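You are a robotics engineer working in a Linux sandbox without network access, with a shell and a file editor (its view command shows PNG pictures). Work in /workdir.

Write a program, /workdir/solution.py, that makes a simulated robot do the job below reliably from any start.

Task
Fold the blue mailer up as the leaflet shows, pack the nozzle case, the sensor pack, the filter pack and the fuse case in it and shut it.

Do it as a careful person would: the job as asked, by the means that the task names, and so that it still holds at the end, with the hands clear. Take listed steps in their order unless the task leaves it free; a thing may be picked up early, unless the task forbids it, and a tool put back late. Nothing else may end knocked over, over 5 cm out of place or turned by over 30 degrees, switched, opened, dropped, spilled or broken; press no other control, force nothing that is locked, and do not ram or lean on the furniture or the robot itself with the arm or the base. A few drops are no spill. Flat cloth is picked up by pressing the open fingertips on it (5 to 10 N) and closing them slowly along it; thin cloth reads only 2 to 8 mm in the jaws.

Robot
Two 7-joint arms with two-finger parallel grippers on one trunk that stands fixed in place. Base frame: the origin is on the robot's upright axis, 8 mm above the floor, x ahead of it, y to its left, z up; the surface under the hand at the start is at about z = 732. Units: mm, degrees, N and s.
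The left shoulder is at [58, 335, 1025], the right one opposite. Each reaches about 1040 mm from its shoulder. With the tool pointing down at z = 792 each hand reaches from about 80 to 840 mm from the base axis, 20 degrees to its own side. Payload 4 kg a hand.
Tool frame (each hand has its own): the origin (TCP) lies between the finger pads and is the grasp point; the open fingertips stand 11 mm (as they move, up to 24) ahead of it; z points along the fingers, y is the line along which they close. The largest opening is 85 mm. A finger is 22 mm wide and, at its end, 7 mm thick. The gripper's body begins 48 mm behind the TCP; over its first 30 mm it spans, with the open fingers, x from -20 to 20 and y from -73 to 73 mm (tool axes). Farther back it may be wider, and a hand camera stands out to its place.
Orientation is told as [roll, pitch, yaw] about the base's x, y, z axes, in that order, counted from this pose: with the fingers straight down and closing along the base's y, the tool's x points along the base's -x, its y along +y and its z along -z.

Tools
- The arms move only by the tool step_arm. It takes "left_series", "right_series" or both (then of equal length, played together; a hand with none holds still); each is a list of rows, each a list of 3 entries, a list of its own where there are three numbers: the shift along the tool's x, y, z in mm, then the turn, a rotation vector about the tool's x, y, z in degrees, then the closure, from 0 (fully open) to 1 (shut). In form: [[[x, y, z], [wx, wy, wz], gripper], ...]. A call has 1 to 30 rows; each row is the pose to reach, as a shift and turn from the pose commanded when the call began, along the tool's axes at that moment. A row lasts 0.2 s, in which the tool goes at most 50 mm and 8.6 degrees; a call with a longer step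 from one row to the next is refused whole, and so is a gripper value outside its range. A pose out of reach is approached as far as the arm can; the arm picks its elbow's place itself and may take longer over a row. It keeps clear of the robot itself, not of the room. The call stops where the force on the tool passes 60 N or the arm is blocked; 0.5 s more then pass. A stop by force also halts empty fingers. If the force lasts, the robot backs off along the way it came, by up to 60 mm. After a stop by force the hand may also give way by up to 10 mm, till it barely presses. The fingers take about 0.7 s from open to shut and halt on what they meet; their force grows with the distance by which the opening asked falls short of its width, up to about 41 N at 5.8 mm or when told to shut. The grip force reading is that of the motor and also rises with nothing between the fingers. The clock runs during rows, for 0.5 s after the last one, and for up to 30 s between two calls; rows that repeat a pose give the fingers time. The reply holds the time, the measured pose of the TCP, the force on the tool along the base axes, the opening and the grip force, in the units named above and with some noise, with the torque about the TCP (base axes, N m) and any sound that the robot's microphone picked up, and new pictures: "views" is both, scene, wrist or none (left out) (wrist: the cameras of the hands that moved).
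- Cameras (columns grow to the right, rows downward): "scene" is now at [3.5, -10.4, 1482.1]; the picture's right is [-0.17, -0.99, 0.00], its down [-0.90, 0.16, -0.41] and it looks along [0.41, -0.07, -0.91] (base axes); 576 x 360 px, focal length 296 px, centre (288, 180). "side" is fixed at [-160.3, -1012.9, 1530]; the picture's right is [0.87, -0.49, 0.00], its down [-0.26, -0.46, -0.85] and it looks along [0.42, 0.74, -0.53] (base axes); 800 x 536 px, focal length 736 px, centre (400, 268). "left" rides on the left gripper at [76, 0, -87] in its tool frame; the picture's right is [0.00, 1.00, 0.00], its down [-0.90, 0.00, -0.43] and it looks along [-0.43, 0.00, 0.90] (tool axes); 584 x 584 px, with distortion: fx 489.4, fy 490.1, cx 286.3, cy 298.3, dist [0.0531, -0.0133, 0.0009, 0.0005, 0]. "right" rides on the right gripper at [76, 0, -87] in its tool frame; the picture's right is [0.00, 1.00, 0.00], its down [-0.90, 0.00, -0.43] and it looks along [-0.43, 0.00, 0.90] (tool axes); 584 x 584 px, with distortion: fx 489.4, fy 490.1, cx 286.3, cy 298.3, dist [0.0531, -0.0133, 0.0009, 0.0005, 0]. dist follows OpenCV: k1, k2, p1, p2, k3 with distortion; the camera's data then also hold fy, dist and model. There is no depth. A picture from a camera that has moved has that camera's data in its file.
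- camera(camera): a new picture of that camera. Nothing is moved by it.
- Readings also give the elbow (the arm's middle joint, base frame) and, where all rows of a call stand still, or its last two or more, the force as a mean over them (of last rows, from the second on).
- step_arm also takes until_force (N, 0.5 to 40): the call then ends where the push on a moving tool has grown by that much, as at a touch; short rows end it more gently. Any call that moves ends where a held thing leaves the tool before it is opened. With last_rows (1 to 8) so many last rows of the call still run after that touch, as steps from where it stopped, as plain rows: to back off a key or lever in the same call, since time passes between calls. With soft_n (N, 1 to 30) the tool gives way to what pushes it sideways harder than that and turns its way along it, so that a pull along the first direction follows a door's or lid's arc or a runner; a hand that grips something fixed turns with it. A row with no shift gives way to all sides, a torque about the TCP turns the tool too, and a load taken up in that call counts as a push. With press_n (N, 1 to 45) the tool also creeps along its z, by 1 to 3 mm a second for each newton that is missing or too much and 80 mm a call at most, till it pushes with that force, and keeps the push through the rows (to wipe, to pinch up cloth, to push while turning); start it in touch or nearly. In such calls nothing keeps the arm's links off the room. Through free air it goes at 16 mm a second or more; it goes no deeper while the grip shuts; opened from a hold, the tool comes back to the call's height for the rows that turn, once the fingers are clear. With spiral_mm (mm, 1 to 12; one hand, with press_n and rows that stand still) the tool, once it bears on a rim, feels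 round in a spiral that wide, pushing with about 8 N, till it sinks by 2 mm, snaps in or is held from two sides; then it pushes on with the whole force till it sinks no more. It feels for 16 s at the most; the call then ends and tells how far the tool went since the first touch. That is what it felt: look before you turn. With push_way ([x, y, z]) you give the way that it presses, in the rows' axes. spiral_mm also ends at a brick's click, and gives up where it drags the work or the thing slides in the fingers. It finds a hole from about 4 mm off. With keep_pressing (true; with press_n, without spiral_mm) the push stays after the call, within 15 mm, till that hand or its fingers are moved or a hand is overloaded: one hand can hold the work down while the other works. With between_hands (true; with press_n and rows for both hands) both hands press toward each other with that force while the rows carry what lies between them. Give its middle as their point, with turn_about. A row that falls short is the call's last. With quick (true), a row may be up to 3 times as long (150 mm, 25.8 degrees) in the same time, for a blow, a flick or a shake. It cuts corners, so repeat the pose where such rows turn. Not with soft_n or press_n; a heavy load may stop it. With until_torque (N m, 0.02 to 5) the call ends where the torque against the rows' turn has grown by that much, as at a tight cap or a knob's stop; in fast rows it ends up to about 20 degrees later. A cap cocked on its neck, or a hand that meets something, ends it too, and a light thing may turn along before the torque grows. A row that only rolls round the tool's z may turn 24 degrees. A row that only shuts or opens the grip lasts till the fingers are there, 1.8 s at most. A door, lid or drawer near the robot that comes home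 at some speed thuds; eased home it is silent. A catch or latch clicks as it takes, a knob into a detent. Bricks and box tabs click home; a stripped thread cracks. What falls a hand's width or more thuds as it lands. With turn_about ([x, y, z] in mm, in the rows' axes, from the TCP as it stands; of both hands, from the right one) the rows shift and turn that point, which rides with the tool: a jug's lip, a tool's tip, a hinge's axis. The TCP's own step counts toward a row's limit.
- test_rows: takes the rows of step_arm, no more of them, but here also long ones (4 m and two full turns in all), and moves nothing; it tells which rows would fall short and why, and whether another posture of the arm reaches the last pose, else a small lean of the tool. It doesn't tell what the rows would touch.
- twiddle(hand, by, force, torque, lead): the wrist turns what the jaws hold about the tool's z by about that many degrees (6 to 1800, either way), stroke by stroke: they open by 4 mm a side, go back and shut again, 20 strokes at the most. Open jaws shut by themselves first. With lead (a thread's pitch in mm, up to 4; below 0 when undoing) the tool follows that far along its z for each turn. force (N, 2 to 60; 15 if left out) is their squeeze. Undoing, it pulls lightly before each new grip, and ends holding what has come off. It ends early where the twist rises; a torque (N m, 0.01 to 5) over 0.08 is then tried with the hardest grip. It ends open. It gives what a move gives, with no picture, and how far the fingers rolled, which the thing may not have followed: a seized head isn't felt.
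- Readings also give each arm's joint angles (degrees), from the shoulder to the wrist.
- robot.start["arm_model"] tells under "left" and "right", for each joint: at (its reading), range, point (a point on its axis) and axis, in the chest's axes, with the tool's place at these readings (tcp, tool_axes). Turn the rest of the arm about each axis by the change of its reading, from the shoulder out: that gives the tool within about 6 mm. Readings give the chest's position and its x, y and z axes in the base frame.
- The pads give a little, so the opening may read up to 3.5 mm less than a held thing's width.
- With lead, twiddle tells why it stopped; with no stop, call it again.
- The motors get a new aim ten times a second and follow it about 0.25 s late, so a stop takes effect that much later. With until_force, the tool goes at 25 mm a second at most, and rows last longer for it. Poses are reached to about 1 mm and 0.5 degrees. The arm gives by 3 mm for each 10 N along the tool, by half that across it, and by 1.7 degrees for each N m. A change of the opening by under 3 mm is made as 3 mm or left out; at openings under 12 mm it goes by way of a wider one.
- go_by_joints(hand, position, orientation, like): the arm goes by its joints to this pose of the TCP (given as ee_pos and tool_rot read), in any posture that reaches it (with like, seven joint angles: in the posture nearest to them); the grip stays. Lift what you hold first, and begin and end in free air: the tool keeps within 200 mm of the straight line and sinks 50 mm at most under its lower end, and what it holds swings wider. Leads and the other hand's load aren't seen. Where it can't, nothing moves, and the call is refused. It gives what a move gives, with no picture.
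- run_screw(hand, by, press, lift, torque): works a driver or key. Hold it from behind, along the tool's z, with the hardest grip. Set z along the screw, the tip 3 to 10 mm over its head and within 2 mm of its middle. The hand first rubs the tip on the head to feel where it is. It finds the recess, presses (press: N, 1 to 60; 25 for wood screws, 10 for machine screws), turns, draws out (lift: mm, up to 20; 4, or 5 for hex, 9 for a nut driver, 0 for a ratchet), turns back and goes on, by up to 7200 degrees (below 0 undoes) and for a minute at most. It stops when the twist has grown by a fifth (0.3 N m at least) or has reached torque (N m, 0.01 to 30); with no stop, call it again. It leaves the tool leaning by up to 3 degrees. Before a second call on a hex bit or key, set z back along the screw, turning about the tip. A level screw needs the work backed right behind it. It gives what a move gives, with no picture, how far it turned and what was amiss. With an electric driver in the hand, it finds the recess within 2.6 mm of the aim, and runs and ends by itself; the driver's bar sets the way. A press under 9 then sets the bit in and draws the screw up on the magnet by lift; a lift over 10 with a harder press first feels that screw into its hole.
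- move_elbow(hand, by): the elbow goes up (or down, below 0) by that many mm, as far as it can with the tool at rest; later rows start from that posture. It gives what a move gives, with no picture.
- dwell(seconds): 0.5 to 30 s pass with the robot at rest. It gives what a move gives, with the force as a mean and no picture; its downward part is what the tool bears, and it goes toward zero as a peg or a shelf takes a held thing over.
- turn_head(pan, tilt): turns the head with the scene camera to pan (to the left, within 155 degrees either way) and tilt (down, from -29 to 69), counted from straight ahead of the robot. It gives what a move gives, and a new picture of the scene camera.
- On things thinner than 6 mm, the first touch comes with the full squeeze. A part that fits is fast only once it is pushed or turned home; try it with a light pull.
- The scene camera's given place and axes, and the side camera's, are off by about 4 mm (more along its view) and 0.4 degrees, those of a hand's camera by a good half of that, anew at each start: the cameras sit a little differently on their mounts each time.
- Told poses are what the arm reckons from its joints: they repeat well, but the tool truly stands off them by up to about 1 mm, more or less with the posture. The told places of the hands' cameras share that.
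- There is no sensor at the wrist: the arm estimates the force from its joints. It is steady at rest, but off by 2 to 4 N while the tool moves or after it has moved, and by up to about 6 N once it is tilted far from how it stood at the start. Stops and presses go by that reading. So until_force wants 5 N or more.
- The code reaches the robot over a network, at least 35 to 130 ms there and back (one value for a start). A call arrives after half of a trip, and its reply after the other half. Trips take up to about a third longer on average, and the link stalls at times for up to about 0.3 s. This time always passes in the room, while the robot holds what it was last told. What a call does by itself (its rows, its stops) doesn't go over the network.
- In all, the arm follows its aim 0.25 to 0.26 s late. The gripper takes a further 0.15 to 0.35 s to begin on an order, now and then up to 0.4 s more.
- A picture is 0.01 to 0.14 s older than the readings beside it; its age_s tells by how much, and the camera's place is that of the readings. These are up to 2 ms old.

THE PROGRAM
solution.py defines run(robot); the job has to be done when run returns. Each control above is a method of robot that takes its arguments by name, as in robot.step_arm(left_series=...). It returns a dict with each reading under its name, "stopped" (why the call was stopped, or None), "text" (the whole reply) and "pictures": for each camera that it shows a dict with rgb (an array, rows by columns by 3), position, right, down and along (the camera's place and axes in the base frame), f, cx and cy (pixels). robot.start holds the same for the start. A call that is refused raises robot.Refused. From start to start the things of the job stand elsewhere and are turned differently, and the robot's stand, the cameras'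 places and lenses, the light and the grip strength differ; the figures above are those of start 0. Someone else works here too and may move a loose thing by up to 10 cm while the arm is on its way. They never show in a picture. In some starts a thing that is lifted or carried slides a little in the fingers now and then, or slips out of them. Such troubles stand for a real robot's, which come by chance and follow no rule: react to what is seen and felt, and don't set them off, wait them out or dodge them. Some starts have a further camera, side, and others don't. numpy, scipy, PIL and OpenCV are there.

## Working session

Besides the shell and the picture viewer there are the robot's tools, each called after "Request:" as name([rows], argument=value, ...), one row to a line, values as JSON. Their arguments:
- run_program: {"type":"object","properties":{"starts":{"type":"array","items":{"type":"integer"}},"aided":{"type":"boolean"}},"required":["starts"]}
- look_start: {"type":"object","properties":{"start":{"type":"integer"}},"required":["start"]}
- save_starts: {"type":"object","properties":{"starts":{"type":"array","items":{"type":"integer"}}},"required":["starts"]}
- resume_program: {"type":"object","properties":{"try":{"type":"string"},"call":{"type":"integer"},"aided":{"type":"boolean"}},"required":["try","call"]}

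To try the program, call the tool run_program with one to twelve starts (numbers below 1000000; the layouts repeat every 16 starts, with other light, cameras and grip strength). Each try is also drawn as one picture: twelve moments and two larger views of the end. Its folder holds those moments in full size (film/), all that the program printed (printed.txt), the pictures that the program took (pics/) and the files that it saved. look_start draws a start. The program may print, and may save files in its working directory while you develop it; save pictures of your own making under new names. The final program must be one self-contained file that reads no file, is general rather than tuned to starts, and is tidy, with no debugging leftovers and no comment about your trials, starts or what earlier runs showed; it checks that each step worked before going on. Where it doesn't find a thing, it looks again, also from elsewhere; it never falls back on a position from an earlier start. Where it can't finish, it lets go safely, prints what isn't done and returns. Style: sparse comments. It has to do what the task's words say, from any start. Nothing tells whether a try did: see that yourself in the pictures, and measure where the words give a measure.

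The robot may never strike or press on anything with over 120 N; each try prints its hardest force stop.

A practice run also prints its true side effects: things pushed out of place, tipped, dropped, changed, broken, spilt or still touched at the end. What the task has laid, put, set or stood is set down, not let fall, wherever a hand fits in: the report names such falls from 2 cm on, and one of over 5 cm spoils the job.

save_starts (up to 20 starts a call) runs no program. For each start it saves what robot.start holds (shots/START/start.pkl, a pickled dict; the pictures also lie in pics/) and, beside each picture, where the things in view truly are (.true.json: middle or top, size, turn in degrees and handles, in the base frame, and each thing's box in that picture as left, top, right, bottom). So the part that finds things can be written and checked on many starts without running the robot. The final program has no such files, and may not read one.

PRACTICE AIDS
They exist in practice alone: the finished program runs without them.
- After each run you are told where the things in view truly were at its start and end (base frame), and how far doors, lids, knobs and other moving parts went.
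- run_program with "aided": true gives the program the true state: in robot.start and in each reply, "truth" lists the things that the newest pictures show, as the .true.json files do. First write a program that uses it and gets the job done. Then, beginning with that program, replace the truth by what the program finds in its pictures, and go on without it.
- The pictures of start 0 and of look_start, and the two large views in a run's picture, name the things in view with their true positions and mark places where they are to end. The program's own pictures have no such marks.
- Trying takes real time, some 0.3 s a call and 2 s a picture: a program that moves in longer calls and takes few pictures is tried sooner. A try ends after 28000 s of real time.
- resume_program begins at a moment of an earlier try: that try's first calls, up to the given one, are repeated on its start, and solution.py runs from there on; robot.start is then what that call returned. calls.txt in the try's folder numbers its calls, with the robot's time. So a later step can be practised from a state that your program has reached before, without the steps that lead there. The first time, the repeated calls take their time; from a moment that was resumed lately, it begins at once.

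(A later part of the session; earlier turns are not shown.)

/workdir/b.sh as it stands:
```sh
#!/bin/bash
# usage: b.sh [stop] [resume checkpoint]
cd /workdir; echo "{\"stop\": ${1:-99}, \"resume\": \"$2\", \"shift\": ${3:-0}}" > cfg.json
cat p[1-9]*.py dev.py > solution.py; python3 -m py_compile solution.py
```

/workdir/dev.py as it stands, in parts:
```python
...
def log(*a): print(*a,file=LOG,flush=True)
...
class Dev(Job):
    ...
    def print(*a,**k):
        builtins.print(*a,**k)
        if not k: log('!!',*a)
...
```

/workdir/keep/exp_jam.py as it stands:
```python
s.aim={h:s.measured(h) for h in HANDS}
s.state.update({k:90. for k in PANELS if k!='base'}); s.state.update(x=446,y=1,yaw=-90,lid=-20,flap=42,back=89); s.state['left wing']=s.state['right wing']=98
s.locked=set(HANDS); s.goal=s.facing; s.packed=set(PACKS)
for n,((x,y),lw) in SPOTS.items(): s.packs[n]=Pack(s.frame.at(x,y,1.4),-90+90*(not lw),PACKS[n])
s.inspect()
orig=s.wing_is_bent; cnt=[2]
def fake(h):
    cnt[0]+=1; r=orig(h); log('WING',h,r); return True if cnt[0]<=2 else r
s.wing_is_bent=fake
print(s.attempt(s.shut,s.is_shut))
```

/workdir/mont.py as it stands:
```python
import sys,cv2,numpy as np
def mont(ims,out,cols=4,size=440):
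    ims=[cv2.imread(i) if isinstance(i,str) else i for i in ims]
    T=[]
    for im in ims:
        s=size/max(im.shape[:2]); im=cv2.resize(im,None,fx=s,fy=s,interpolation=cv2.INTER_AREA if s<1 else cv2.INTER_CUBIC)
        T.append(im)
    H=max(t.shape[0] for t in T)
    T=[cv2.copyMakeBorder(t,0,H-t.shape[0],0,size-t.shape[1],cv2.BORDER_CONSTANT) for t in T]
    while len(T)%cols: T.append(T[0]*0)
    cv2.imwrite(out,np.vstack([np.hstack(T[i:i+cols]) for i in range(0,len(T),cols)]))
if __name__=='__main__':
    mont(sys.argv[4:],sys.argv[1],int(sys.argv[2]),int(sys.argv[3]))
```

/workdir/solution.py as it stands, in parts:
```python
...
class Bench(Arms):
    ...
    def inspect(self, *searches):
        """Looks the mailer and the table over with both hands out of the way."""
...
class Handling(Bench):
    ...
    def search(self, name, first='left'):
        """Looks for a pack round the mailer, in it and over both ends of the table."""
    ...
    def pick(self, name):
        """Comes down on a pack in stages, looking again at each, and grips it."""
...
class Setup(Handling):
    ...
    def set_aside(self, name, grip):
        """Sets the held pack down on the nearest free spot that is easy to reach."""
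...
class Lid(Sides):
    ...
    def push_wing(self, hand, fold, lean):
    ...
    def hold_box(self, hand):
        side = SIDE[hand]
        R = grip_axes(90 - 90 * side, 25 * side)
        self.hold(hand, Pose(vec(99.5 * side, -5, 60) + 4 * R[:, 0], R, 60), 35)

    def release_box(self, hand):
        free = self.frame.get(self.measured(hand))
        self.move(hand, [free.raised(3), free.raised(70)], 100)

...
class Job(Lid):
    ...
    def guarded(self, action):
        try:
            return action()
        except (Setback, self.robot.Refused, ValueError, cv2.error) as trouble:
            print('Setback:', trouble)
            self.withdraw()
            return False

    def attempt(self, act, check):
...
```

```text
truly, parts that move: blue mailer left lid wing turns from 90 (shut) to 0 (open) degrees: 0 at the start, 0 to 161.7 on the way, 91.7 at the end; blue mailer left back ear turns from 90 (shut) to 0 (open) degrees: 0 at the start, -56.2 to 157.6 on the way, 89.5 at the end; blue mailer lid turns from 90 (shut) to 0 (open) degrees: -0 at the start, -65.6 to 91.5 on the way, 91.5 at the end; blue mailer back wall turns from 90 (shut) to 0 (open) degrees: -0 at the start, -0 to 154.4 on the way, 90.9 at the end; blue mailer left outer wall turns from 90 (shut) to 0 (open) degrees: -0 at the start, -0 to 90.5 on the way, 89.5 at the end; blue mailer left wall top turns from 90 (shut) to 0 (open) degrees: 0 at the start, 0 to 99 on the way, 91.4 at the end; blue mailer tuck flap turns from 90 (shut) to 0 (open) degrees: -0 at the start, -0 to 97.1 on the way, 88 at the end; blue mailer left inner wall turns from 90 (shut) to 0 (open) degrees: 0 at the start, 0 to 105.4 on the way, 87.9 at the end
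The mailer is folded, packed and shut.

start 122: the program ran to its end; ended at 709 s after 462 calls; force stops 0; side effects: none; picture: runs/092_start122/film.png
truly, at the start (base frame, mm): blue mailer middle [538.0, 18.0, 741.0], turned -175.0 degrees; nozzle case middle [432.0, 307.0, 748.0], turned 39.0 degrees; blue mailer inside top [538.0, 14.0, 743.0], turned -175.0 degrees; sensor pack middle [598.0, 303.0, 748.0], turned -131.0 degrees; filter pack middle [379.0, -230.0, 748.0], turned 130.0 degrees; fuse case middle [552.0, -352.0, 748.0], turned 171.0 degrees; blue mailer front wall middle [531.0, 102.0, 741.0], turned to 0.0 degrees (shut 90.0, open 0.0); blue mailer right front ear middle [412.0, 92.0, 741.0], turned to -0.0 degrees (shut 90.0, open 0.0); blue mailer left front ear middle [651.0, 111.0, 741.0], turned to -0.0 degrees (shut 90.0, open 0.0); blue mailer right outer wall middle [411.0, 8.0, 741.0], turned to -0.0 degrees (shut 90.0, open 0.0); blue mailer tuck flap middle [557.0, -229.0, 741.0], turned to -0.0 degrees (shut 90.0, open 0.0); blue mailer right lid wing middle [444.0, -159.0, 741.0], turned to 0.0 degrees (shut 90.0, open 0.0); blue mailer lid middle [551.0, -150.0, 741.0], turned to -0.0 degrees (shut 90.0, open 0.0); blue mailer left outer wall middle [664.0, 28.0, 741.0], turned to -0.0 degrees (shut 90.0, open 0.0); blue mailer right wall top middle [379.0, 5.0, 741.0], turned to 0.0 degrees (shut 90.0, open 0.0); blue mailer left wall top middle [696.0, 31.0, 741.0], turned to 0.0 degrees (shut 90.0, open 0.0)
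truly, at the end (base frame, mm): blue mailer middle [441.0, -2.0, 741.0], turned -90.0 degrees; nozzle case middle [444.0, 57.0, 751.0], turned -179.0 degrees; blue mailer inside top [445.0, -2.0, 743.0], turned -90.0 degrees; sensor pack middle [444.0, -63.0, 751.0], turned 179.0 degrees; filter pack middle [466.0, -5.0, 751.0], turned -90.0 degrees; fuse case middle [425.0, -4.0, 751.0], turned -90.0 degrees; blue mailer right wall top middle [442.0, -97.0, 798.0], turned to 93.2 degrees (shut 90.0, open 0.0); blue mailer left wall top middle [441.0, 93.0, 798.0], turned to 91.9 degrees (shut 90.0, open 0.0); blue mailer right lid wing middle [442.0, -86.0, 775.0], turned to 98.1 degrees (shut 90.0, open 0.0); blue mailer right outer wall middle [442.0, -100.0, 770.0], turned to 89.5 degrees (shut 90.0, open 0.0); blue mailer left lid wing middle [441.0, 82.0, 775.0], turned to 98.5 degrees (shut 90.0, open 0.0); blue mailer left outer wall middle [441.0, 97.0, 770.0], turned to 89.5 degrees (shut 90.0, open 0.0); blue mailer right inner wall middle [442.0, -93.0, 770.0], turned to 86.0 degrees (shut 90.0, open 0.0); blue mailer right front ear middle [410.0, -97.0, 769.0], turned to 89.5 degrees (shut 90.0, open 0.0); blue mailer left inner wall middle [441.0, 89.0, 770.0], turned to 87.4 degrees (shut 90.0, open 0.0); blue mailer left front ear middle [409.0, 93.0, 769.0], turned to 89.5 degrees (shut 90.0, open 0.0)
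truly, parts that move: blue mailer front wall turns from 90 (shut) to 0 (open) degrees: 0 at the start, 0 to 142 on the way, 89.3 at the end; blue mailer right front ear turns from 90 (shut) to 0 (open) degrees: -0 at the start, -15.8 to 161.5 on the way, 89.5 at the end; blue mailer left front ear turns from 90 (shut) to 0 (open) degrees: -0 at the start, -15.8 to 158.9 on the way, 89.5 at the end; blue mailer right outer wall turns from 90 (shut) to 0 (open) degrees: -0 at the start, -0 to 90.5 on the way, 89.5 at the end; blue mailer tuck flap turns from 90 (shut) to 0 (open) degrees: -0 at the start, -0.5 to 95.6 on the way, 88 at the end; blue mailer right lid wing turns from 90 (shut) to 0 (open) degrees: 0 at the start, 0 to 171.6 on the way, 98.1 at the end; blue mailer lid turns from 90 (shut) to 0 (open) degrees: -0 at the start, -63.4 to 91.5 on the way, 91.5 at the end; blue mailer left outer wall turns from 90 (shut) to 0 (open) degrees: -0 at the start, -0 to 90.5 on the way, 89.5 at the end
The mailer is folded, packed and shut.

start 40006: the program ran to its end; ended at 769 s after 488 calls; force stops 0; side effects: none; picture: runs/092_start40006/film.png
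truly, at the start (base frame, mm): blue mailer middle [467.0, -77.0, 749.0], turned -80.0 degrees; nozzle case middle [408.0, 214.0, 755.0], turned 73.0 degrees; blue mailer inside top [471.0, -76.0, 750.0], turned -80.0 degrees; sensor pack middle [508.0, 181.0, 756.0], turned 95.0 degrees; filter pack middle [337.0, -460.0, 755.0], turned -88.0 degrees; fuse case middle [543.0, -375.0, 755.0], turned -143.0 degrees; blue mailer right inner wall middle [501.0, -264.0, 749.0], turned to 0.0 degrees (shut 90.0, open 0.0); blue mailer right wall top middle [495.0, -233.0, 749.0], turned to 0.0 degrees (shut 90.0, open 0.0); blue mailer right outer wall middle [490.0, -202.0, 749.0], turned to -0.0 degrees (shut 90.0, open 0.0); blue mailer left front ear middle [364.0, 27.0, 749.0], turned to -0.0 degrees (shut 90.0, open 0.0); blue mailer right front ear middle [406.0, -209.0, 749.0], turned to -0.0 degrees (shut 90.0, open 0.0); blue mailer right back ear middle [571.0, -180.0, 749.0], turned to 0.0 degrees (shut 90.0, open 0.0); blue mailer left outer wall middle [445.0, 48.0, 749.0], turned to -0.0 degrees (shut 90.0, open 0.0); blue mailer left wall top middle [440.0, 80.0, 749.0], turned to 0.0 degrees (shut 90.0, open 0.0); blue mailer left inner wall middle [434.0, 111.0, 749.0], turned to 0.0 degrees (shut 90.0, open 0.0); blue mailer front wall middle [384.0, -91.0, 749.0], turned to 0.0 degrees (shut 90.0, open 0.0)
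truly, at the end (base frame, mm): blue mailer middle [454.0, 3.0, 749.0], turned -90.0 degrees; nozzle case middle [458.0, 61.0, 758.0], turned 0.0 degrees; blue mailer inside top [458.0, 3.0, 750.0], turned -90.0 degrees; sensor pack middle [457.0, -60.0, 759.0], turned 0.0 degrees; filter pack middle [479.0, -1.0, 758.0], turned 90.0 degrees; fuse case middle [437.0, -1.0, 758.0], turned -90.0 degrees; blue mailer right wall top middle [455.0, -92.0, 806.0], turned to 93.1 degrees (shut 90.0, open 0.0); blue mailer left wall top middle [454.0, 98.0, 806.0], turned to 91.6 degrees (shut 90.0, open 0.0); blue mailer right lid wing middle [455.0, -82.0, 783.0], turned to 95.3 degrees (shut 90.0, open 0.0); blue mailer right outer wall middle [455.0, -95.0, 778.0], turned to 89.5 degrees (shut 90.0, open 0.0); blue mailer left lid wing middle [454.0, 90.0, 783.0], turned to 90.6 degrees (shut 90.0, open 0.0); blue mailer left outer wall middle [454.0, 102.0, 778.0], turned to 89.5 degrees (shut 90.0, open 0.0); blue mailer right inner wall middle [455.0, -88.0, 778.0], turned to 86.2 degrees (shut 90.0, open 0.0); blue mailer right front ear middle [423.0, -92.0, 776.0], turned to 89.5 degrees (shut 90.0, open 0.0); blue mailer left inner wall middle [454.0, 94.0, 778.0], turned to 87.7 degrees (shut 90.0, open 0.0); blue mailer left front ear middle [422.0, 98.0, 776.0], turned to 89.5 degrees (shut 90.0, open 0.0)
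truly, parts that move: blue mailer right inner wall turns from 90 (shut) to 0 (open) degrees: 0 at the start, 0 to 102 on the way, 86.2 at the end; blue mailer right wall top turns from 90 (shut) to 0 (open) degrees: 0 at the start, 0 to 99.2 on the way, 93.1 at the end; blue mailer right outer wall turns from 90 (shut) to 0 (open) degrees: -0 at the start, -0 to 90.5 on the way, 89.5 at the end; blue mailer left front ear turns from 90 (shut) to 0 (open) degrees: -0 at the start, -22.4 to 158.6 on the way, 89.5 at the end; blue mailer right front ear turns from 90 (shut) to 0 (open) degrees: -0 at the start, -22.4 to 163.1 on the way, 89.5 at the end; blue mailer right back ear turns from 90 (shut) to 0 (open) degrees: 0 at the start, -65.8 to 159.6 on the way, 89.5 at the end; blue mailer left outer wall turns from 90 (shut) to 0 (open) degrees: -0 at the start, -0 to 90.4 on the way, 89.5 at the end; blue mailer left wall top turns from 90 (shut) to 0 (open) degrees: 0 at the start, 0 to 98.3 on the way, 91.6 at the end
The mailer is folded, packed and shut.

start 40007: the program ran to its end; ended at 816 s after 504 calls; force stops 0; side effects: none; picture: runs/092_start40007/film.png
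truly, at the start (base frame, mm): blue mailer middle [430.0, -36.0, 740.0], turned -120.0 degrees; nozzle case middle [390.0, 212.0, 746.0], turned 78.0 degrees; blue mailer inside top [434.0, -38.0, 741.0], turned -120.0 degrees; sensor pack middle [555.0, 188.0, 747.0], turned -166.0 degrees; filter pack middle [361.0, -426.0, 746.0], turned 179.0 degrees; fuse case middle [363.0, -313.0, 746.0], turned -44.0 degrees; blue mailer right lid wing middle [523.0, -214.0, 740.0], turned to 0.0 degrees (shut 90.0, open 0.0); blue mailer left front ear middle [418.0, 110.0, 740.0], turned to -0.0 degrees (shut 90.0, open 0.0); blue mailer left outer wall middle [494.0, 74.0, 740.0], turned to -0.0 degrees (shut 90.0, open 0.0); blue mailer left wall top middle [510.0, 101.0, 740.0], turned to 0.0 degrees (shut 90.0, open 0.0); blue mailer tuck flap middle [645.0, -161.0, 740.0], turned to -0.0 degrees (shut 90.0, open 0.0); blue mailer left inner wall middle [526.0, 128.0, 740.0], turned to 0.0 degrees (shut 90.0, open 0.0); blue mailer right back ear middle [443.0, -182.0, 740.0], turned to 0.0 degrees (shut 90.0, open 0.0); blue mailer lid middle [576.0, -121.0, 740.0], turned to -0.0 degrees (shut 90.0, open 0.0); blue mailer front wall middle [357.0, 7.0, 740.0], turned to 0.0 degrees (shut 90.0, open 0.0); blue mailer left back ear middle [563.0, 26.0, 740.0], turned to 0.0 degrees (shut 90.0, open 0.0)
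truly, at the end (base frame, mm): blue mailer middle [445.0, -7.0, 740.0], turned -90.0 degrees; nozzle case middle [448.0, 51.0, 749.0], turned 1.0 degrees; blue mailer inside top [449.0, -7.0, 741.0], turned -90.0 degrees; sensor pack middle [446.0, -69.0, 750.0], turned -2.0 degrees; filter pack middle [471.0, -10.0, 749.0], turned -89.0 degrees; blue mailer right wall top middle [446.0, -102.0, 796.0], turned to 92.6 degrees (shut 90.0, open 0.0); blue mailer left wall top middle [444.0, 89.0, 797.0], turned to 91.0 degrees (shut 90.0, open 0.0); blue mailer right lid wing middle [446.0, -92.0, 773.0], turned to 95.5 degrees (shut 90.0, open 0.0); blue mailer left lid wing middle [445.0, 78.0, 773.0], turned to 95.2 degrees (shut 90.0, open 0.0); blue mailer right outer wall middle [446.0, -105.0, 768.0], turned to 89.5 degrees (shut 90.0, open 0.0); blue mailer left outer wall middle [444.0, 92.0, 768.0], turned to 89.5 degrees (shut 90.0, open 0.0); blue mailer right inner wall middle [446.0, -98.0, 768.0], turned to 86.7 degrees (shut 90.0, open 0.0); blue mailer left inner wall middle [444.0, 85.0, 768.0], turned to 88.3 degrees (shut 90.0, open 0.0); blue mailer left front ear middle [412.0, 88.0, 767.0], turned to 89.5 degrees (shut 90.0, open 0.0); blue mailer right back ear middle [477.0, -102.0, 766.0], turned to 89.5 degrees (shut 90.0, open 0.0); blue mailer left back ear middle [475.0, 89.0, 766.0], turned to 89.5 degrees (shut 90.0, open 0.0)
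truly, parts that move: blue mailer right lid wing turns from 90 (shut) to 0 (open) degrees: 0 at the start, 0 to 167.4 on the way, 95.5 at the end; blue mailer left front ear turns from 90 (shut) to 0 (open) degrees: -0 at the start, -21.1 to 157.7 on the way, 89.5 at the end; blue mailer left outer wall turns from 90 (shut) to 0 (open) degrees: -0 at the start, -0 to 90.5 on the way, 89.5 at the end; blue mailer left wall top turns from 90 (shut) to 0 (open) degrees: 0 at the start, 0 to 94 on the way, 91 at the end; blue mailer tuck flap turns from 90 (shut) to 0 (open) degrees: -0 at the start, -0 to 94.5 on the way, 88 at the end; blue mailer left inner wall turns from 90 (shut) to 0 (open) degrees: 0 at the start, 0 to 120.4 on the way, 88.3 at the end; blue mailer right back ear turns from 90 (shut) to 0 (open) degrees: 0 at the start, -55.9 to 157.7 on the way, 89.5 at the end; blue mailer lid turns from 90 (shut) to 0 (open) degrees: -0 at the start, -65.2 to 91.5 on the way, 91.5 at the end
The mailer is folded, packed and shut.

start 40008: the program ran to its end; ended at 779 s after 516 calls; force stops 0; side effects: none; picture: runs/092_start40008/film.png
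truly, at the start (base frame, mm): blue mailer middle [613.0, -194.0, 745.0], turned 84.0 degrees; nozzle case middle [374.0, 267.0, 751.0], turned -135.0 degrees; blue mailer inside top [609.0, -193.0, 746.0], turned 84.0 degrees; sensor pack middle [479.0, 301.0, 752.0], turned 118.0 degrees; filter pack middle [330.0, -300.0, 751.0], turned -45.0 degrees; fuse case middle [393.0, -434.0, 751.0], turned 176.0 degrees; blue mailer left inner wall middle [592.0, -383.0, 745.0], turned to 0.0 degrees (shut 90.0, open 0.0); blue mailer left wall top middle [595.0, -351.0, 745.0], turned to 0.0 degrees (shut 90.0, open 0.0); blue mailer left back ear middle [516.0, -303.0, 745.0], turned to 0.0 degrees (shut 90.0, open 0.0); blue mailer left outer wall middle [599.0, -320.0, 745.0], turned to -0.0 degrees (shut 90.0, open 0.0); blue mailer left lid wing middle [433.0, -282.0, 745.0], turned to 0.0 degrees (shut 90.0, open 0.0); blue mailer right lid wing middle [456.0, -68.0, 745.0], turned to 0.0 degrees (shut 90.0, open 0.0); blue mailer right back ear middle [543.0, -65.0, 745.0], turned to 0.0 degrees (shut 90.0, open 0.0); blue mailer left front ear middle [683.0, -322.0, 745.0], turned to -0.0 degrees (shut 90.0, open 0.0); blue mailer right inner wall middle [634.0, -5.0, 745.0], turned to 0.0 degrees (shut 90.0, open 0.0); blue mailer right wall top middle [630.0, -36.0, 745.0], turned to 0.0 degrees (shut 90.0, open 0.0)
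truly, at the end (base frame, mm): blue mailer middle [456.0, 0.0, 745.0], turned -91.0 degrees; nozzle case middle [460.0, 58.0, 754.0], turned -1.0 degrees; blue mailer inside top [460.0, -1.0, 746.0], turned -91.0 degrees; sensor pack middle [458.0, -62.0, 755.0], turned -1.0 degrees; filter pack middle [480.0, -5.0, 754.0], turned 89.0 degrees; fuse case middle [438.0, -4.0, 754.0], turned -91.0 degrees; blue mailer left wall top middle [458.0, 95.0, 802.0], turned to 91.5 degrees (shut 90.0, open 0.0); blue mailer right wall top middle [455.0, -96.0, 802.0], turned to 92.7 degrees (shut 90.0, open 0.0); blue mailer left lid wing middle [458.0, 85.0, 779.0], turned to 93.1 degrees (shut 90.0, open 0.0); blue mailer right lid wing middle [456.0, -86.0, 779.0], turned to 94.6 degrees (shut 90.0, open 0.0); blue mailer left outer wall middle [458.0, 98.0, 774.0], turned to 89.5 degrees (shut 90.0, open 0.0); blue mailer right outer wall middle [455.0, -99.0, 774.0], turned to 89.5 degrees (shut 90.0, open 0.0); blue mailer left inner wall middle [457.0, 91.0, 774.0], turned to 87.8 degrees (shut 90.0, open 0.0); blue mailer right inner wall middle [455.0, -92.0, 774.0], turned to 86.5 degrees (shut 90.0, open 0.0); blue mailer left front ear middle [426.0, 95.0, 772.0], turned to 89.5 degrees (shut 90.0, open 0.0); blue mailer right front ear middle [423.0, -95.0, 772.0], turned to 89.5 degrees (shut 90.0, open 0.0)
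truly, parts that move: blue mailer left inner wall turns from 90 (shut) to 0 (open) degrees: 0 at the start, 0 to 108.2 on the way, 87.8 at the end; blue mailer left wall top turns from 90 (shut) to 0 (open) degrees: 0 at the start, 0 to 99.3 on the way, 91.5 at the end; blue mailer left back ear turns from 90 (shut) to 0 (open) degrees: 0 at the start, -79.2 to 159 on the way, 89.5 at the end; blue mailer left outer wall turns from 90 (shut) to 0 (open) degrees: -0 at the start, -0 to 90.5 on the way, 89.5 at the end; blue mailer left lid wing turns from 90 (shut) to 0 (open) degrees: 0 at the start, 0 to 164.8 on the way, 93.1 at the end; blue mailer right lid wing turns from 90 (shut) to 0 (open) degrees: 0 at the start, 0 to 166 on the way, 94.6 at the end; blue mailer right back ear turns from 90 (shut) to 0 (open) degrees: 0 at the start, -82.1 to 158.5 on the way, 89.5 at the end; blue mailer left front ear turns from 90 (shut) to 0 (open) degrees: -0 at the start, -21.4 to 159 on the way, 89.5 at the end
The mailer is folded, packed and shut.

start 40010: the program ran to its end; ended at 679 s after 448 calls; force stops 0; side effects: none; picture: runs/092_start40010/film.png
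truly, at the start (base frame, mm): blue mailer middle [538.0, 18.0, 741.0], turned -175.0 degrees; nozzle case middle [432.0, 307.0, 748.0], turned 39.0 degrees; blue mailer inside top [538.0, 14.0, 743.0], turned -175.0 degrees; sensor pack middle [598.0, 303.0, 748.0], turned -131.0 degrees; filter pack middle [379.0, -230.0, 748.0], turned 130.0 degrees; fuse case middle [552.0, -352.0, 748.0], turned 171.0 degrees; blue mailer tuck flap middle [557.0, -230.0, 741.0], turned to -0.0 degrees (shut 90.0, open 0.0); blue mailer lid middle [551.0, -150.0, 741.0], turned to -0.0 degrees (shut 90.0, open 0.0); blue mailer right lid wing middle [444.0, -160.0, 741.0], turned to 0.0 degrees (shut 90.0, open 0.0); blue mailer left lid wing middle [659.0, -142.0, 741.0], turned to 0.0 degrees (shut 90.0, open 0.0); blue mailer back wall middle [545.0, -67.0, 741.0], turned to -0.0 degrees (shut 90.0, open 0.0); blue mailer right back ear middle [425.0, -75.0, 741.0], turned to 0.0 degrees (shut 90.0, open 0.0); blue mailer front wall middle [531.0, 102.0, 741.0], turned to 0.0 degrees (shut 90.0, open 0.0); blue mailer right front ear middle [412.0, 92.0, 741.0], turned to -0.0 degrees (shut 90.0, open 0.0); blue mailer left back ear middle [664.0, -56.0, 741.0], turned to 0.0 degrees (shut 90.0, open 0.0); blue mailer left front ear middle [651.0, 111.0, 741.0], turned to -0.0 degrees (shut 90.0, open 0.0)
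truly, at the end (base frame, mm): blue mailer middle [431.0, -8.0, 741.0], turned -90.0 degrees; nozzle case middle [434.0, 51.0, 751.0], turned 180.0 degrees; blue mailer inside top [435.0, -8.0, 743.0], turned -90.0 degrees; sensor pack middle [433.0, -71.0, 751.0], turned -180.0 degrees; filter pack middle [458.0, -12.0, 751.0], turned -90.0 degrees; fuse case middle [413.0, -12.0, 751.0], turned -90.0 degrees; blue mailer right wall top middle [431.0, -103.0, 798.0], turned to 93.2 degrees (shut 90.0, open 0.0); blue mailer left wall top middle [431.0, 88.0, 798.0], turned to 91.4 degrees (shut 90.0, open 0.0); blue mailer right lid wing middle [432.0, -94.0, 775.0], turned to 92.7 degrees (shut 90.0, open 0.0); blue mailer left lid wing middle [432.0, 79.0, 775.0], turned to 91.0 degrees (shut 90.0, open 0.0); blue mailer right outer wall middle [431.0, -106.0, 770.0], turned to 89.5 degrees (shut 90.0, open 0.0); blue mailer left outer wall middle [431.0, 91.0, 770.0], turned to 89.5 degrees (shut 90.0, open 0.0); blue mailer right inner wall middle [431.0, -99.0, 770.0], turned to 86.0 degrees (shut 90.0, open 0.0); blue mailer left inner wall middle [431.0, 84.0, 770.0], turned to 87.8 degrees (shut 90.0, open 0.0); blue mailer right front ear middle [399.0, -103.0, 769.0], turned to 89.5 degrees (shut 90.0, open 0.0); blue mailer left front ear middle [399.0, 88.0, 769.0], turned to 89.5 degrees (shut 90.0, open 0.0)
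truly, parts that move: blue mailer tuck flap turns from 90 (shut) to 0 (open) degrees: -0 at the start, -0 to 94.8 on the way, 88 at the end; blue mailer lid turns from 90 (shut) to 0 (open) degrees: -0 at the start, -68.9 to 91.5 on the way, 91.5 at the end; blue mailer right lid wing turns from 90 (shut) to 0 (open) degrees: 0 at the start, 0 to 162.9 on the way, 92.7 at the end; blue mailer left lid wing turns from 90 (shut) to 0 (open) degrees: 0 at the start, 0 to 160.1 on the way, 91 at the end; blue mailer back wall turns from 90 (shut) to 0 (open) degrees: -0 at the start, -0 to 158 on the way, 90.9 at the end; blue mailer right back ear turns from 90 (shut) to 0 (open) degrees: 0 at the start, -74.4 to 160.7 on the way, 89.5 at the end; blue mailer front wall turns from 90 (shut) to 0 (open) degrees: 0 at the start, 0 to 143.8 on the way, 89.4 at the end; blue mailer right front ear turns from 90 (shut) to 0 (open) degrees: -0 at the start, -20.7 to 160 on the way, 89.5 at the end
The mailer is folded, packed and shut.

start 70001: the program ran to its end; ended at 702 s after 467 calls; force stops 0; side effects: none; picture: runs/092_start70001/film.png
truly, at the start (base frame, mm): blue mailer middle [376.0, -106.0, 743.0], turned -56.0 degrees; nozzle case middle [346.0, 289.0, 749.0], turned -134.0 degrees; blue mailer inside top [380.0, -104.0, 744.0], turned -56.0 degrees; sensor pack middle [596.0, 182.0, 750.0], turned -180.0 degrees; filter pack middle [285.0, -460.0, 749.0], turned 57.0 degrees; fuse case middle [288.0, -335.0, 749.0], turned 86.0 degrees; blue mailer left lid wing middle [457.0, 78.0, 743.0], turned to 0.0 degrees (shut 90.0, open 0.0); blue mailer tuck flap middle [582.0, 33.0, 743.0], turned to -0.0 degrees (shut 90.0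, open 0.0); blue mailer lid middle [516.0, -12.0, 743.0], turned to -0.0 degrees (shut 90.0, open 0.0); blue mailer left back ear middle [379.0, 40.0, 743.0], turned to 0.0 degrees (shut 90.0, open 0.0); blue mailer right inner wall middle [483.0, -264.0, 743.0], turned to 0.0 degrees (shut 90.0, open 0.0); blue mailer back wall middle [447.0, -58.0, 743.0], turned to -0.0 degrees (shut 90.0, open 0.0); blue mailer right wall top middle [465.0, -238.0, 743.0], turned to 0.0 degrees (shut 90.0, open 0.0); blue mailer right front ear middle [374.0, -252.0, 743.0], turned to -0.0 degrees (shut 90.0, open 0.0); blue mailer right lid wing middle [577.0, -101.0, 743.0], turned to 0.0 degrees (shut 90.0, open 0.0); blue mailer right outer wall middle [447.0, -211.0, 743.0], turned to -0.0 degrees (shut 90.0, open 0.0)
truly, at the end (base frame, mm): blue mailer middle [444.0, 4.0, 743.0], turned -90.0 degrees; nozzle case middle [449.0, 61.0, 752.0], turned 180.0 degrees; blue mailer inside top [448.0, 4.0, 744.0], turned -90.0 degrees; sensor pack middle [449.0, -59.0, 753.0], turned -2.0 degrees; filter pack middle [469.0, -1.0, 752.0], turned -90.0 degrees; fuse case middle [427.0, -1.0, 752.0], turned -90.0 degrees; blue mailer right wall top middle [443.0, -92.0, 800.0], turned to 92.7 degrees (shut 90.0, open 0.0); blue mailer left wall top middle [445.0, 99.0, 800.0], turned to 91.2 degrees (shut 90.0, open 0.0); blue mailer right lid wing middle [444.0, -81.0, 777.0], turned to 96.3 degrees (shut 90.0, open 0.0); blue mailer right outer wall middle [443.0, -95.0, 772.0], turned to 89.5 degrees (shut 90.0, open 0.0); blue mailer left lid wing middle [445.0, 90.0, 777.0], turned to 92.1 degrees (shut 90.0, open 0.0); blue mailer left outer wall middle [445.0, 102.0,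 772.0], turned to 89.5 degrees (shut 90.0, open 0.0); blue mailer right inner wall middle [443.0, -88.0, 771.0], turned to 86.6 degrees (shut 90.0, open 0.0); blue mailer right front ear middle [411.0, -91.0, 770.0], turned to 89.5 degrees (shut 90.0, open 0.0); blue mailer left inner wall middle [444.0, 95.0, 772.0], turned to 88.1 degrees (shut 90.0, open 0.0); blue mailer left front ear middle [413.0, 99.0, 770.0], turned to 89.5 degrees (shut 90.0, open 0.0)
truly, parts that move: blue mailer left lid wing turns from 90 (shut) to 0 (open) degrees: 0 at the start, 0 to 162.3 on the way, 92.1 at the end; blue mailer tuck flap turns from 90 (shut) to 0 (open) degrees: -0 at the start, -0 to 95.8 on the way, 88 at the end; blue mailer lid turns from 90 (shut) to 0 (open) degrees: -0 at the start, -61.9 to 91.5 on the way, 91.5 at the end; blue mailer left back ear turns from 90 (shut) to 0 (open) degrees: 0 at the start, -47.1 to 158.5 on the way, 89.5 at the end; blue mailer right inner wall turns from 90 (shut) to 0 (open) degrees: 0 at the start, 0 to 109.2 on the way, 86.6 at the end; blue mailer back wall turns from 90 (shut) to 0 (open) degrees: -0 at the start, -0 to 151.8 on the way, 90.9 at the end; blue mailer right wall top turns from 90 (shut) to 0 (open) degrees: 0 at the start, 0 to 98.8 on the way, 92.7 at the end; blue mailer right front ear turns from 90 (shut) to 0 (open) degrees: -0 at the start, -20.9 to 162.3 on the way, 89.5 at the end
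The mailer is folded, packed and shut.

start 70009: the program ran to its end; ended at 711 s after 479 calls; force stops 0; side effects: none; picture: runs/092_start70009/film.png
truly, at the start (base frame, mm): blue mailer middle [543.0, 7.0, 732.0], turned -54.0 degrees; nozzle case middle [592.0, 297.0, 739.0], turned 178.0 degrees; blue mailer inside top [546.0, 10.0, 734.0], turned -54.0 degrees; sensor pack middle [718.0, 265.0, 739.0], turned 85.0 degrees; filter pack middle [754.0, -191.0, 739.0], turned 102.0 degrees; fuse case middle [621.0, -326.0, 739.0], turned -72.0 degrees; blue mailer left back ear middle [540.0, 154.0, 732.0], turned to 0.0 degrees (shut 90.0, open 0.0); blue mailer left inner wall middle [431.0, 161.0, 732.0], turned to 0.0 degrees (shut 90.0, open 0.0); blue mailer left wall top middle [449.0, 136.0, 732.0], turned to 0.0 degrees (shut 90.0, open 0.0); blue mailer left outer wall middle [468.0, 110.0, 732.0], turned to -0.0 degrees (shut 90.0, open 0.0); blue mailer left lid wing middle [616.0, 194.0, 732.0], turned to 0.0 degrees (shut 90.0, open 0.0); blue mailer right front ear middle [546.0, -139.0, 732.0], turned to -0.0 degrees (shut 90.0, open 0.0); blue mailer left front ear middle [405.0, 55.0, 732.0], turned to -0.0 degrees (shut 90.0, open 0.0); blue mailer back wall middle [612.0, 58.0, 732.0], turned to -0.0 degrees (shut 90.0, open 0.0); blue mailer lid middle [679.0, 107.0, 732.0], turned to -0.0 degrees (shut 90.0, open 0.0); blue mailer right wall top middle [637.0, -121.0, 732.0], turned to 0.0 degrees (shut 90.0, open 0.0)
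truly, at the end (base frame, mm): blue mailer middle [468.0, -6.0, 732.0], turned -90.0 degrees; nozzle case middle [471.0, 52.0, 742.0], turned 2.0 degrees; blue mailer inside top [472.0, -6.0, 734.0], turned -90.0 degrees; sensor pack middle [474.0, -67.0, 742.0], turned 0.0 degrees; filter pack middle [492.0, -9.0, 742.0], turned -89.0 degrees; fuse case middle [449.0, -10.0, 742.0], turned 91.0 degrees; blue mailer right wall top middle [468.0, -101.0, 789.0], turned to 92.7 degrees (shut 90.0, open 0.0); blue mailer left wall top middle [467.0, 89.0, 789.0], turned to 91.4 degrees (shut 90.0, open 0.0); blue mailer right lid wing middle [469.0, -93.0, 766.0], turned to 90.2 degrees (shut 90.0, open 0.0); blue mailer right outer wall middle [468.0, -105.0, 761.0], turned to 89.5 degrees (shut 90.0, open 0.0); blue mailer left lid wing middle [468.0, 81.0, 766.0], turned to 90.8 degrees (shut 90.0, open 0.0); blue mailer left outer wall middle [467.0, 93.0, 761.0], turned to 89.5 degrees (shut 90.0, open 0.0); blue mailer right inner wall middle [468.0, -97.0, 761.0], turned to 86.6 degrees (shut 90.0, open 0.0); blue mailer right front ear middle [436.0, -101.0, 760.0], turned to 89.5 degrees (shut 90.0, open 0.0); blue mailer left inner wall middle [467.0, 85.0, 761.0], turned to 87.8 degrees (shut 90.0, open 0.0); blue mailer left front ear middle [435.0, 89.0, 760.0], turned to 89.6 degrees (shut 90.0, open 0.0)
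truly, parts that move: blue mailer left back ear turns from 90 (shut) to 0 (open) degrees: 0 at the start, -48.1 to 159.9 on the way, 89.5 at the end; blue mailer left inner wall turns from 90 (shut) to 0 (open) degrees: 0 at the start, 0 to 110 on the way, 87.8 at the end; blue mailer left wall top turns from 90 (shut) to 0 (open) degrees: 0 at the start, 0 to 99.2 on the way, 91.4 at the end; blue mailer left outer wall turns from 90 (shut) to 0 (open) degrees: -0 at the start, -0 to 90.5 on the way, 89.5 at the end; blue mailer left lid wing turns from 90 (shut) to 0 (open) degrees: 0 at the start, 0 to 159.8 on the way, 90.8 at the end; blue mailer right front ear turns from 90 (shut) to 0 (open) degrees: -0 at the start, -19.5 to 163.2 on the way, 89.5 at the end; blue mailer left front ear turns from 90 (shut) to 0 (open) degrees: -0 at the start, -19.5 to 159.5 on the way, 89.6 at the end; blue mailer back wall turns from 90 (shut) to 0 (open) degrees: -0 at the start, -0 to 152.1 on the way, 90.9 at the end
The mailer is folded, packed and shut.

start 70012: the program ran to its end; ended at 731 s after 467 calls; force stops 0; side effects: none; picture: runs/092_start70012/film.png
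truly, at the start (base frame, mm): blue mailer middle [523.0, 98.0, 734.0], turned 107.0 degrees; nozzle case middle [352.0, 352.0, 741.0], turned 169.0 degrees; blue mailer inside top [520.0, 96.0, 736.0], turned 107.0 degrees; sensor pack middle [491.0, 456.0, 741.0], turned 135.0 degrees; filter pack middle [368.0, -182.0, 741.0], turned -10.0 degrees; fuse case middle [450.0, -196.0, 741.0], turned -168.0 degrees; blue mailer left inner wall middle [578.0, -85.0, 734.0], turned to 0.0 degrees (shut 90.0, open 0.0); blue mailer left wall top middle [569.0, -55.0, 734.0], turned to 0.0 degrees (shut 90.0, open 0.0); blue mailer left outer wall middle [560.0, -24.0, 734.0], turned to -0.0 degrees (shut 90.0, open 0.0); blue mailer left back ear middle [477.0, -41.0, 734.0], turned to 0.0 degrees (shut 90.0, open 0.0); blue mailer left front ear middle [638.0, 7.0, 734.0], turned to -0.0 degrees (shut 90.0, open 0.0); blue mailer left lid wing middle [392.0, -54.0, 734.0], turned to 0.0 degrees (shut 90.0, open 0.0); blue mailer back wall middle [442.0, 73.0, 734.0], turned to -0.0 degrees (shut 90.0, open 0.0); blue mailer front wall middle [605.0, 122.0, 734.0], turned to 0.0 degrees (shut 90.0, open 0.0); blue mailer lid middle [362.0, 49.0, 734.0], turned to -0.0 degrees (shut 90.0, open 0.0); blue mailer right inner wall middle [469.0, 280.0, 734.0], turned to 0.0 degrees (shut 90.0, open 0.0)
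truly, at the end (base frame, mm): blue mailer middle [450.0, -4.0, 734.0], turned -90.0 degrees; nozzle case middle [453.0, 53.0, 744.0], turned 1.0 degrees; blue mailer inside top [454.0, -4.0, 736.0], turned -90.0 degrees; sensor pack middle [453.0, -68.0, 744.0], turned -3.0 degrees; filter pack middle [475.0, -10.0, 744.0], turned 90.0 degrees; fuse case middle [432.0, -9.0, 744.0], turned -90.0 degrees; blue mailer left wall top middle [450.0, 91.0, 791.0], turned to 90.7 degrees (shut 90.0, open 0.0); blue mailer right wall top middle [450.0, -99.0, 791.0], turned to 92.7 degrees (shut 90.0, open 0.0); blue mailer left lid wing middle [450.0, 81.0, 768.0], turned to 94.6 degrees (shut 90.0, open 0.0); blue mailer right lid wing middle [450.0, -89.0, 768.0], turned to 95.2 degrees (shut 90.0, open 0.0); blue mailer left outer wall middle [450.0, 94.0, 763.0], turned to 89.5 degrees (shut 90.0, open 0.0); blue mailer right outer wall middle [450.0, -103.0, 763.0], turned to 89.5 degrees (shut 90.0, open 0.0); blue mailer left inner wall middle [450.0, 87.0, 763.0], turned to 88.6 degrees (shut 90.0, open 0.0); blue mailer right inner wall middle [450.0, -96.0, 763.0], turned to 86.6 degrees (shut 90.0, open 0.0); blue mailer left front ear middle [418.0, 91.0, 762.0], turned to 89.5 degrees (shut 90.0, open 0.0); blue mailer right front ear middle [418.0, -99.0, 762.0], turned to 89.5 degrees (shut 90.0, open 0.0)
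truly, parts that move: blue mailer left inner wall turns from 90 (shut) to 0 (open) degrees: 0 at the start, 0 to 110.2 on the way, 88.6 at the end; blue mailer left wall top turns from 90 (shut) to 0 (open) degrees: 0 at the start, 0 to 98.5 on the way, 90.7 at the end; blue mailer left outer wall turns from 90 (shut) to 0 (open) degrees: -0 at the start, -0 to 90.5 on the way, 89.5 at the end; blue mailer left back ear turns from 90 (shut) to 0 (open) degrees: 0 at the start, -56.5 to 160.2 on the way, 89.5 at the end; blue mailer left front ear turns from 90 (shut) to 0 (open) degrees: -0 at the start, -19.6 to 158.8 on the way, 89.5 at the end; blue mailer left lid wing turns from 90 (shut) to 0 (open) degrees: 0 at the start, 0 to 166.6 on the way, 94.6 at the end; blue mailer back wall turns from 90 (shut) to 0 (open) degrees: -0 at the start, -0 to 154.5 on the way, 90.9 at the end; blue mailer front wall turns from 90 (shut) to 0 (open) degrees: 0 at the start, 0 to 143.4 on the way, 89.4 at the end
The mailer is folded, packed and shut.

start 70014: the program ran to its end; ended at 741 s after 503 calls; force stops 0; side effects: none; picture: runs/092_start70014/film.png
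truly, at the start (base frame, mm): blue mailer middle [544.0, 34.0, 748.0], turned -101.0 degrees; nozzle case middle [778.0, 274.0, 754.0], turned -15.0 degrees; blue mailer inside top [548.0, 34.0, 749.0], turned -101.0 degrees; sensor pack middle [649.0, 326.0, 755.0], turned -52.0 degrees; filter pack middle [415.0, -312.0, 754.0], turned 150.0 degrees; fuse case middle [515.0, -245.0, 754.0], turned -119.0 degrees; blue mailer right inner wall middle [509.0, -152.0, 748.0], turned to 0.0 degrees (shut 90.0, open 0.0); blue mailer right wall top middle [514.0, -122.0, 748.0], turned to 0.0 degrees (shut 90.0, open 0.0); blue mailer right outer wall middle [520.0, -90.0, 748.0], turned to -0.0 degrees (shut 90.0, open 0.0); blue mailer right back ear middle [604.0, -99.0, 748.0], turned to 0.0 degrees (shut 90.0, open 0.0); blue mailer right front ear middle [440.0, -68.0, 748.0], turned to -0.0 degrees (shut 90.0, open 0.0); blue mailer left front ear middle [485.0, 168.0, 748.0], turned to -0.0 degrees (shut 90.0, open 0.0); blue mailer left inner wall middle [580.0, 221.0, 748.0], turned to 0.0 degrees (shut 90.0, open 0.0); blue mailer left wall top middle [574.0, 190.0, 748.0], turned to 0.0 degrees (shut 90.0, open 0.0); blue mailer left outer wall middle [568.0, 159.0, 748.0], turned to -0.0 degrees (shut 90.0, open 0.0); blue mailer right lid wing middle [690.0, -103.0, 748.0], turned to 0.0 degrees (shut 90.0, open 0.0)
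truly, at the end (base frame, mm): blue mailer middle [462.0, -6.0, 748.0], turned -89.0 degrees; nozzle case middle [465.0, 53.0, 757.0], turned -179.0 degrees; blue mailer inside top [466.0, -6.0, 749.0], turned -89.0 degrees; sensor pack middle [464.0, -69.0, 758.0], turned 180.0 degrees; filter pack middle [488.0, -10.0, 757.0], turned -89.0 degrees; fuse case middle [443.0, -10.0, 757.0], turned 91.0 degrees; blue mailer right wall top middle [463.0, -101.0, 805.0], turned to 92.8 degrees (shut 90.0, open 0.0); blue mailer left wall top middle [461.0, 90.0, 805.0], turned to 90.6 degrees (shut 90.0, open 0.0); blue mailer right lid wing middle [464.0, -93.0, 782.0], turned to 88.9 degrees (shut 90.0, open 0.0); blue mailer right outer wall middle [463.0, -104.0, 777.0], turned to 89.5 degrees (shut 90.0, open 0.0); blue mailer left lid wing middle [462.0, 80.0, 782.0], turned to 92.5 degrees (shut 90.0, open 0.0); blue mailer left outer wall middle [461.0, 93.0, 777.0], turned to 89.5 degrees (shut 90.0, open 0.0); blue mailer right inner wall middle [463.0, -97.0, 777.0], turned to 86.4 degrees (shut 90.0, open 0.0); blue mailer right front ear middle [431.0, -101.0, 775.0], turned to 89.5 degrees (shut 90.0, open 0.0); blue mailer left inner wall middle [461.0, 86.0, 777.0], turned to 88.7 degrees (shut 90.0, open 0.0); blue mailer left front ear middle [429.0, 89.0, 775.0], turned to 89.5 degrees (shut 90.0, open 0.0)
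truly, parts that move: blue mailer right inner wall turns from 90 (shut) to 0 (open) degrees: 0 at the start, 0 to 100.9 on the way, 86.4 at the end; blue mailer right wall top turns from 90 (shut) to 0 (open) degrees: 0 at the start, 0 to 99.1 on the way, 92.8 at the end; blue mailer right outer wall turns from 90 (shut) to 0 (open) degrees: -0 at the start, -0 to 90.5 on the way, 89.5 at the end; blue mailer right back ear turns from 90 (shut) to 0 (open) degrees: 0 at the start, -55.9 to 159.2 on the way, 89.5 at the end; blue mailer right front ear turns from 90 (shut) to 0 (open) degrees: -0 at the start, -18 to 161.9 on the way, 89.5 at the end; blue mailer left front ear turns from 90 (shut) to 0 (open) degrees: -0 at the start, -18 to 160.7 on the way, 89.5 at the end; blue mailer left inner wall turns from 90 (shut) to 0 (open) degrees: 0 at the start, 0 to 109.4 on the way, 88.7 at the end; blue mailer left wall top turns from 90 (shut) to 0 (open) degrees: 0 at the start, 0 to 98.9 on the way, 90.6 at the end
The mailer is folded, packed and shut.
```

```bash
cd /workdir; fs=""; for d in runs/092_start*; do fs="$fs $(ls $d/pics/*right*.png | tail -1)"; done; python3 mont.py v/end092.png 6 260 $fs; d=runs/092_start40007; python3 mont.py v/p40007.png 4 390 $(ls $d/pics/*right*.png | tail -8); cmp solution.py keep/solution_091.py && echo same
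```

```text
same
```

View /workdir/v/p40007.png

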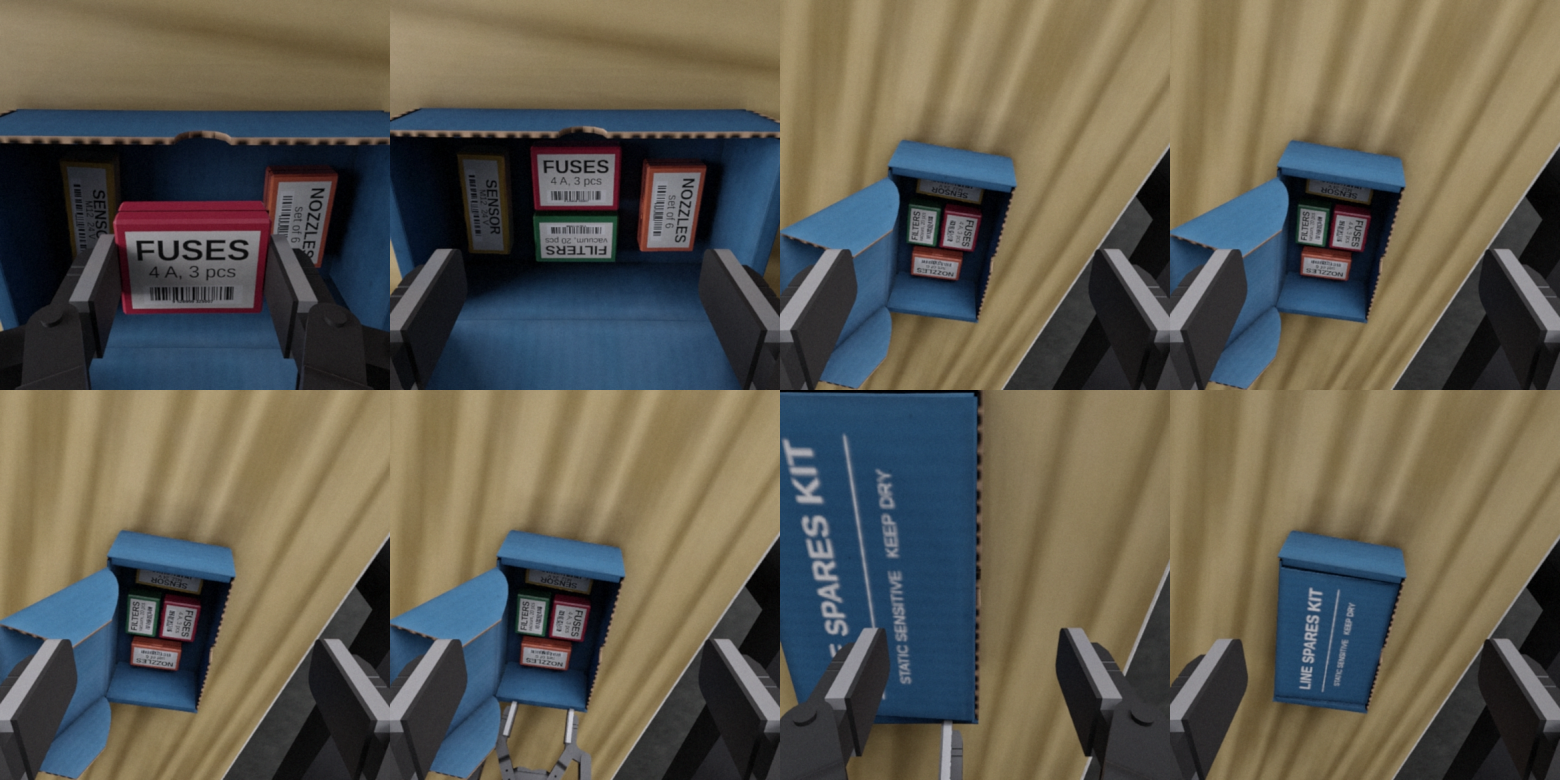

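View /workdir/v/end092.png

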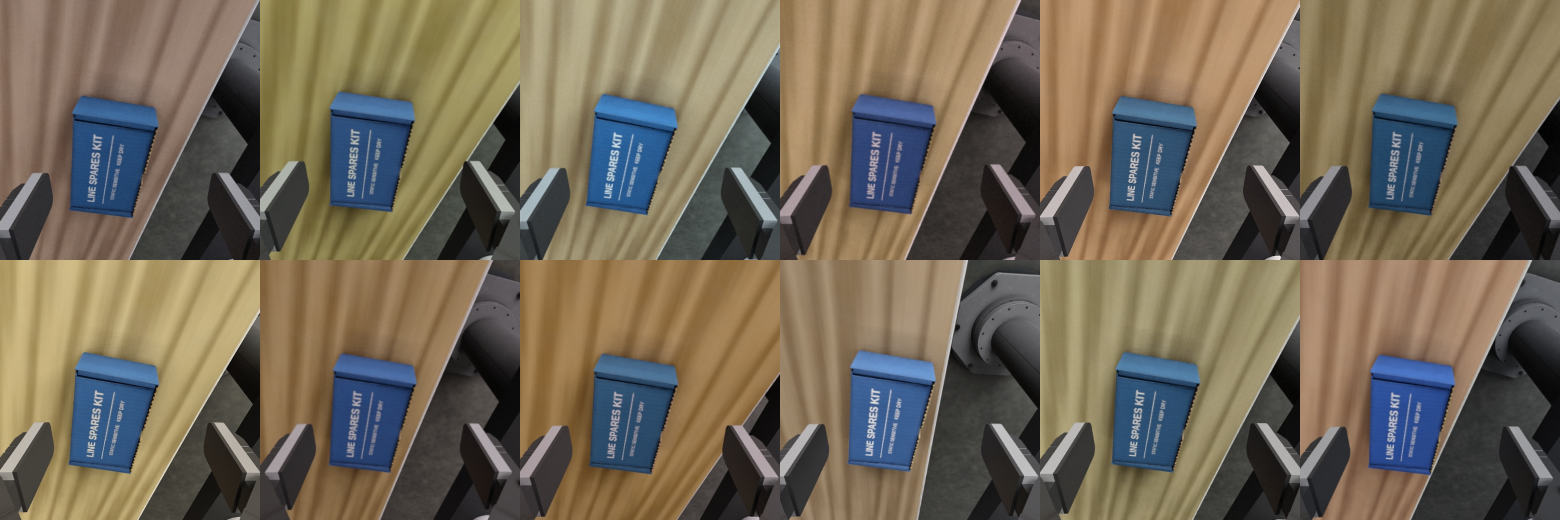

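```bash
cd /workdir; head -5 keep/exp_jam.py > exp.py && cat >> exp.py <<'EOF'
s.state['right wing']=80
s.hold_box('left'); s.push_wing('right',115,45); s.release_box('left'); s.inspect()
orig=s.sight
s.sight=lambda c,n: False
s.guarded(lambda: s.search('fuse case'))
del s.sight
for n in ('filter pack','nozzle case'):
    log('== OUT',n)
    def out():
        h,g=s.pick(n); s.set_aside(n,g)
    s.guarded(out); s.inspect()
    print(n,s.attempt(partial(s.pack,'fuse case'),partial(s.is_packed,'fuse case')))
print(s.attempt(s.shut,s.is_shut))
EOF
./b.sh 99 runs/086_start107/cp1.pkl
```

```text
(no output)
```

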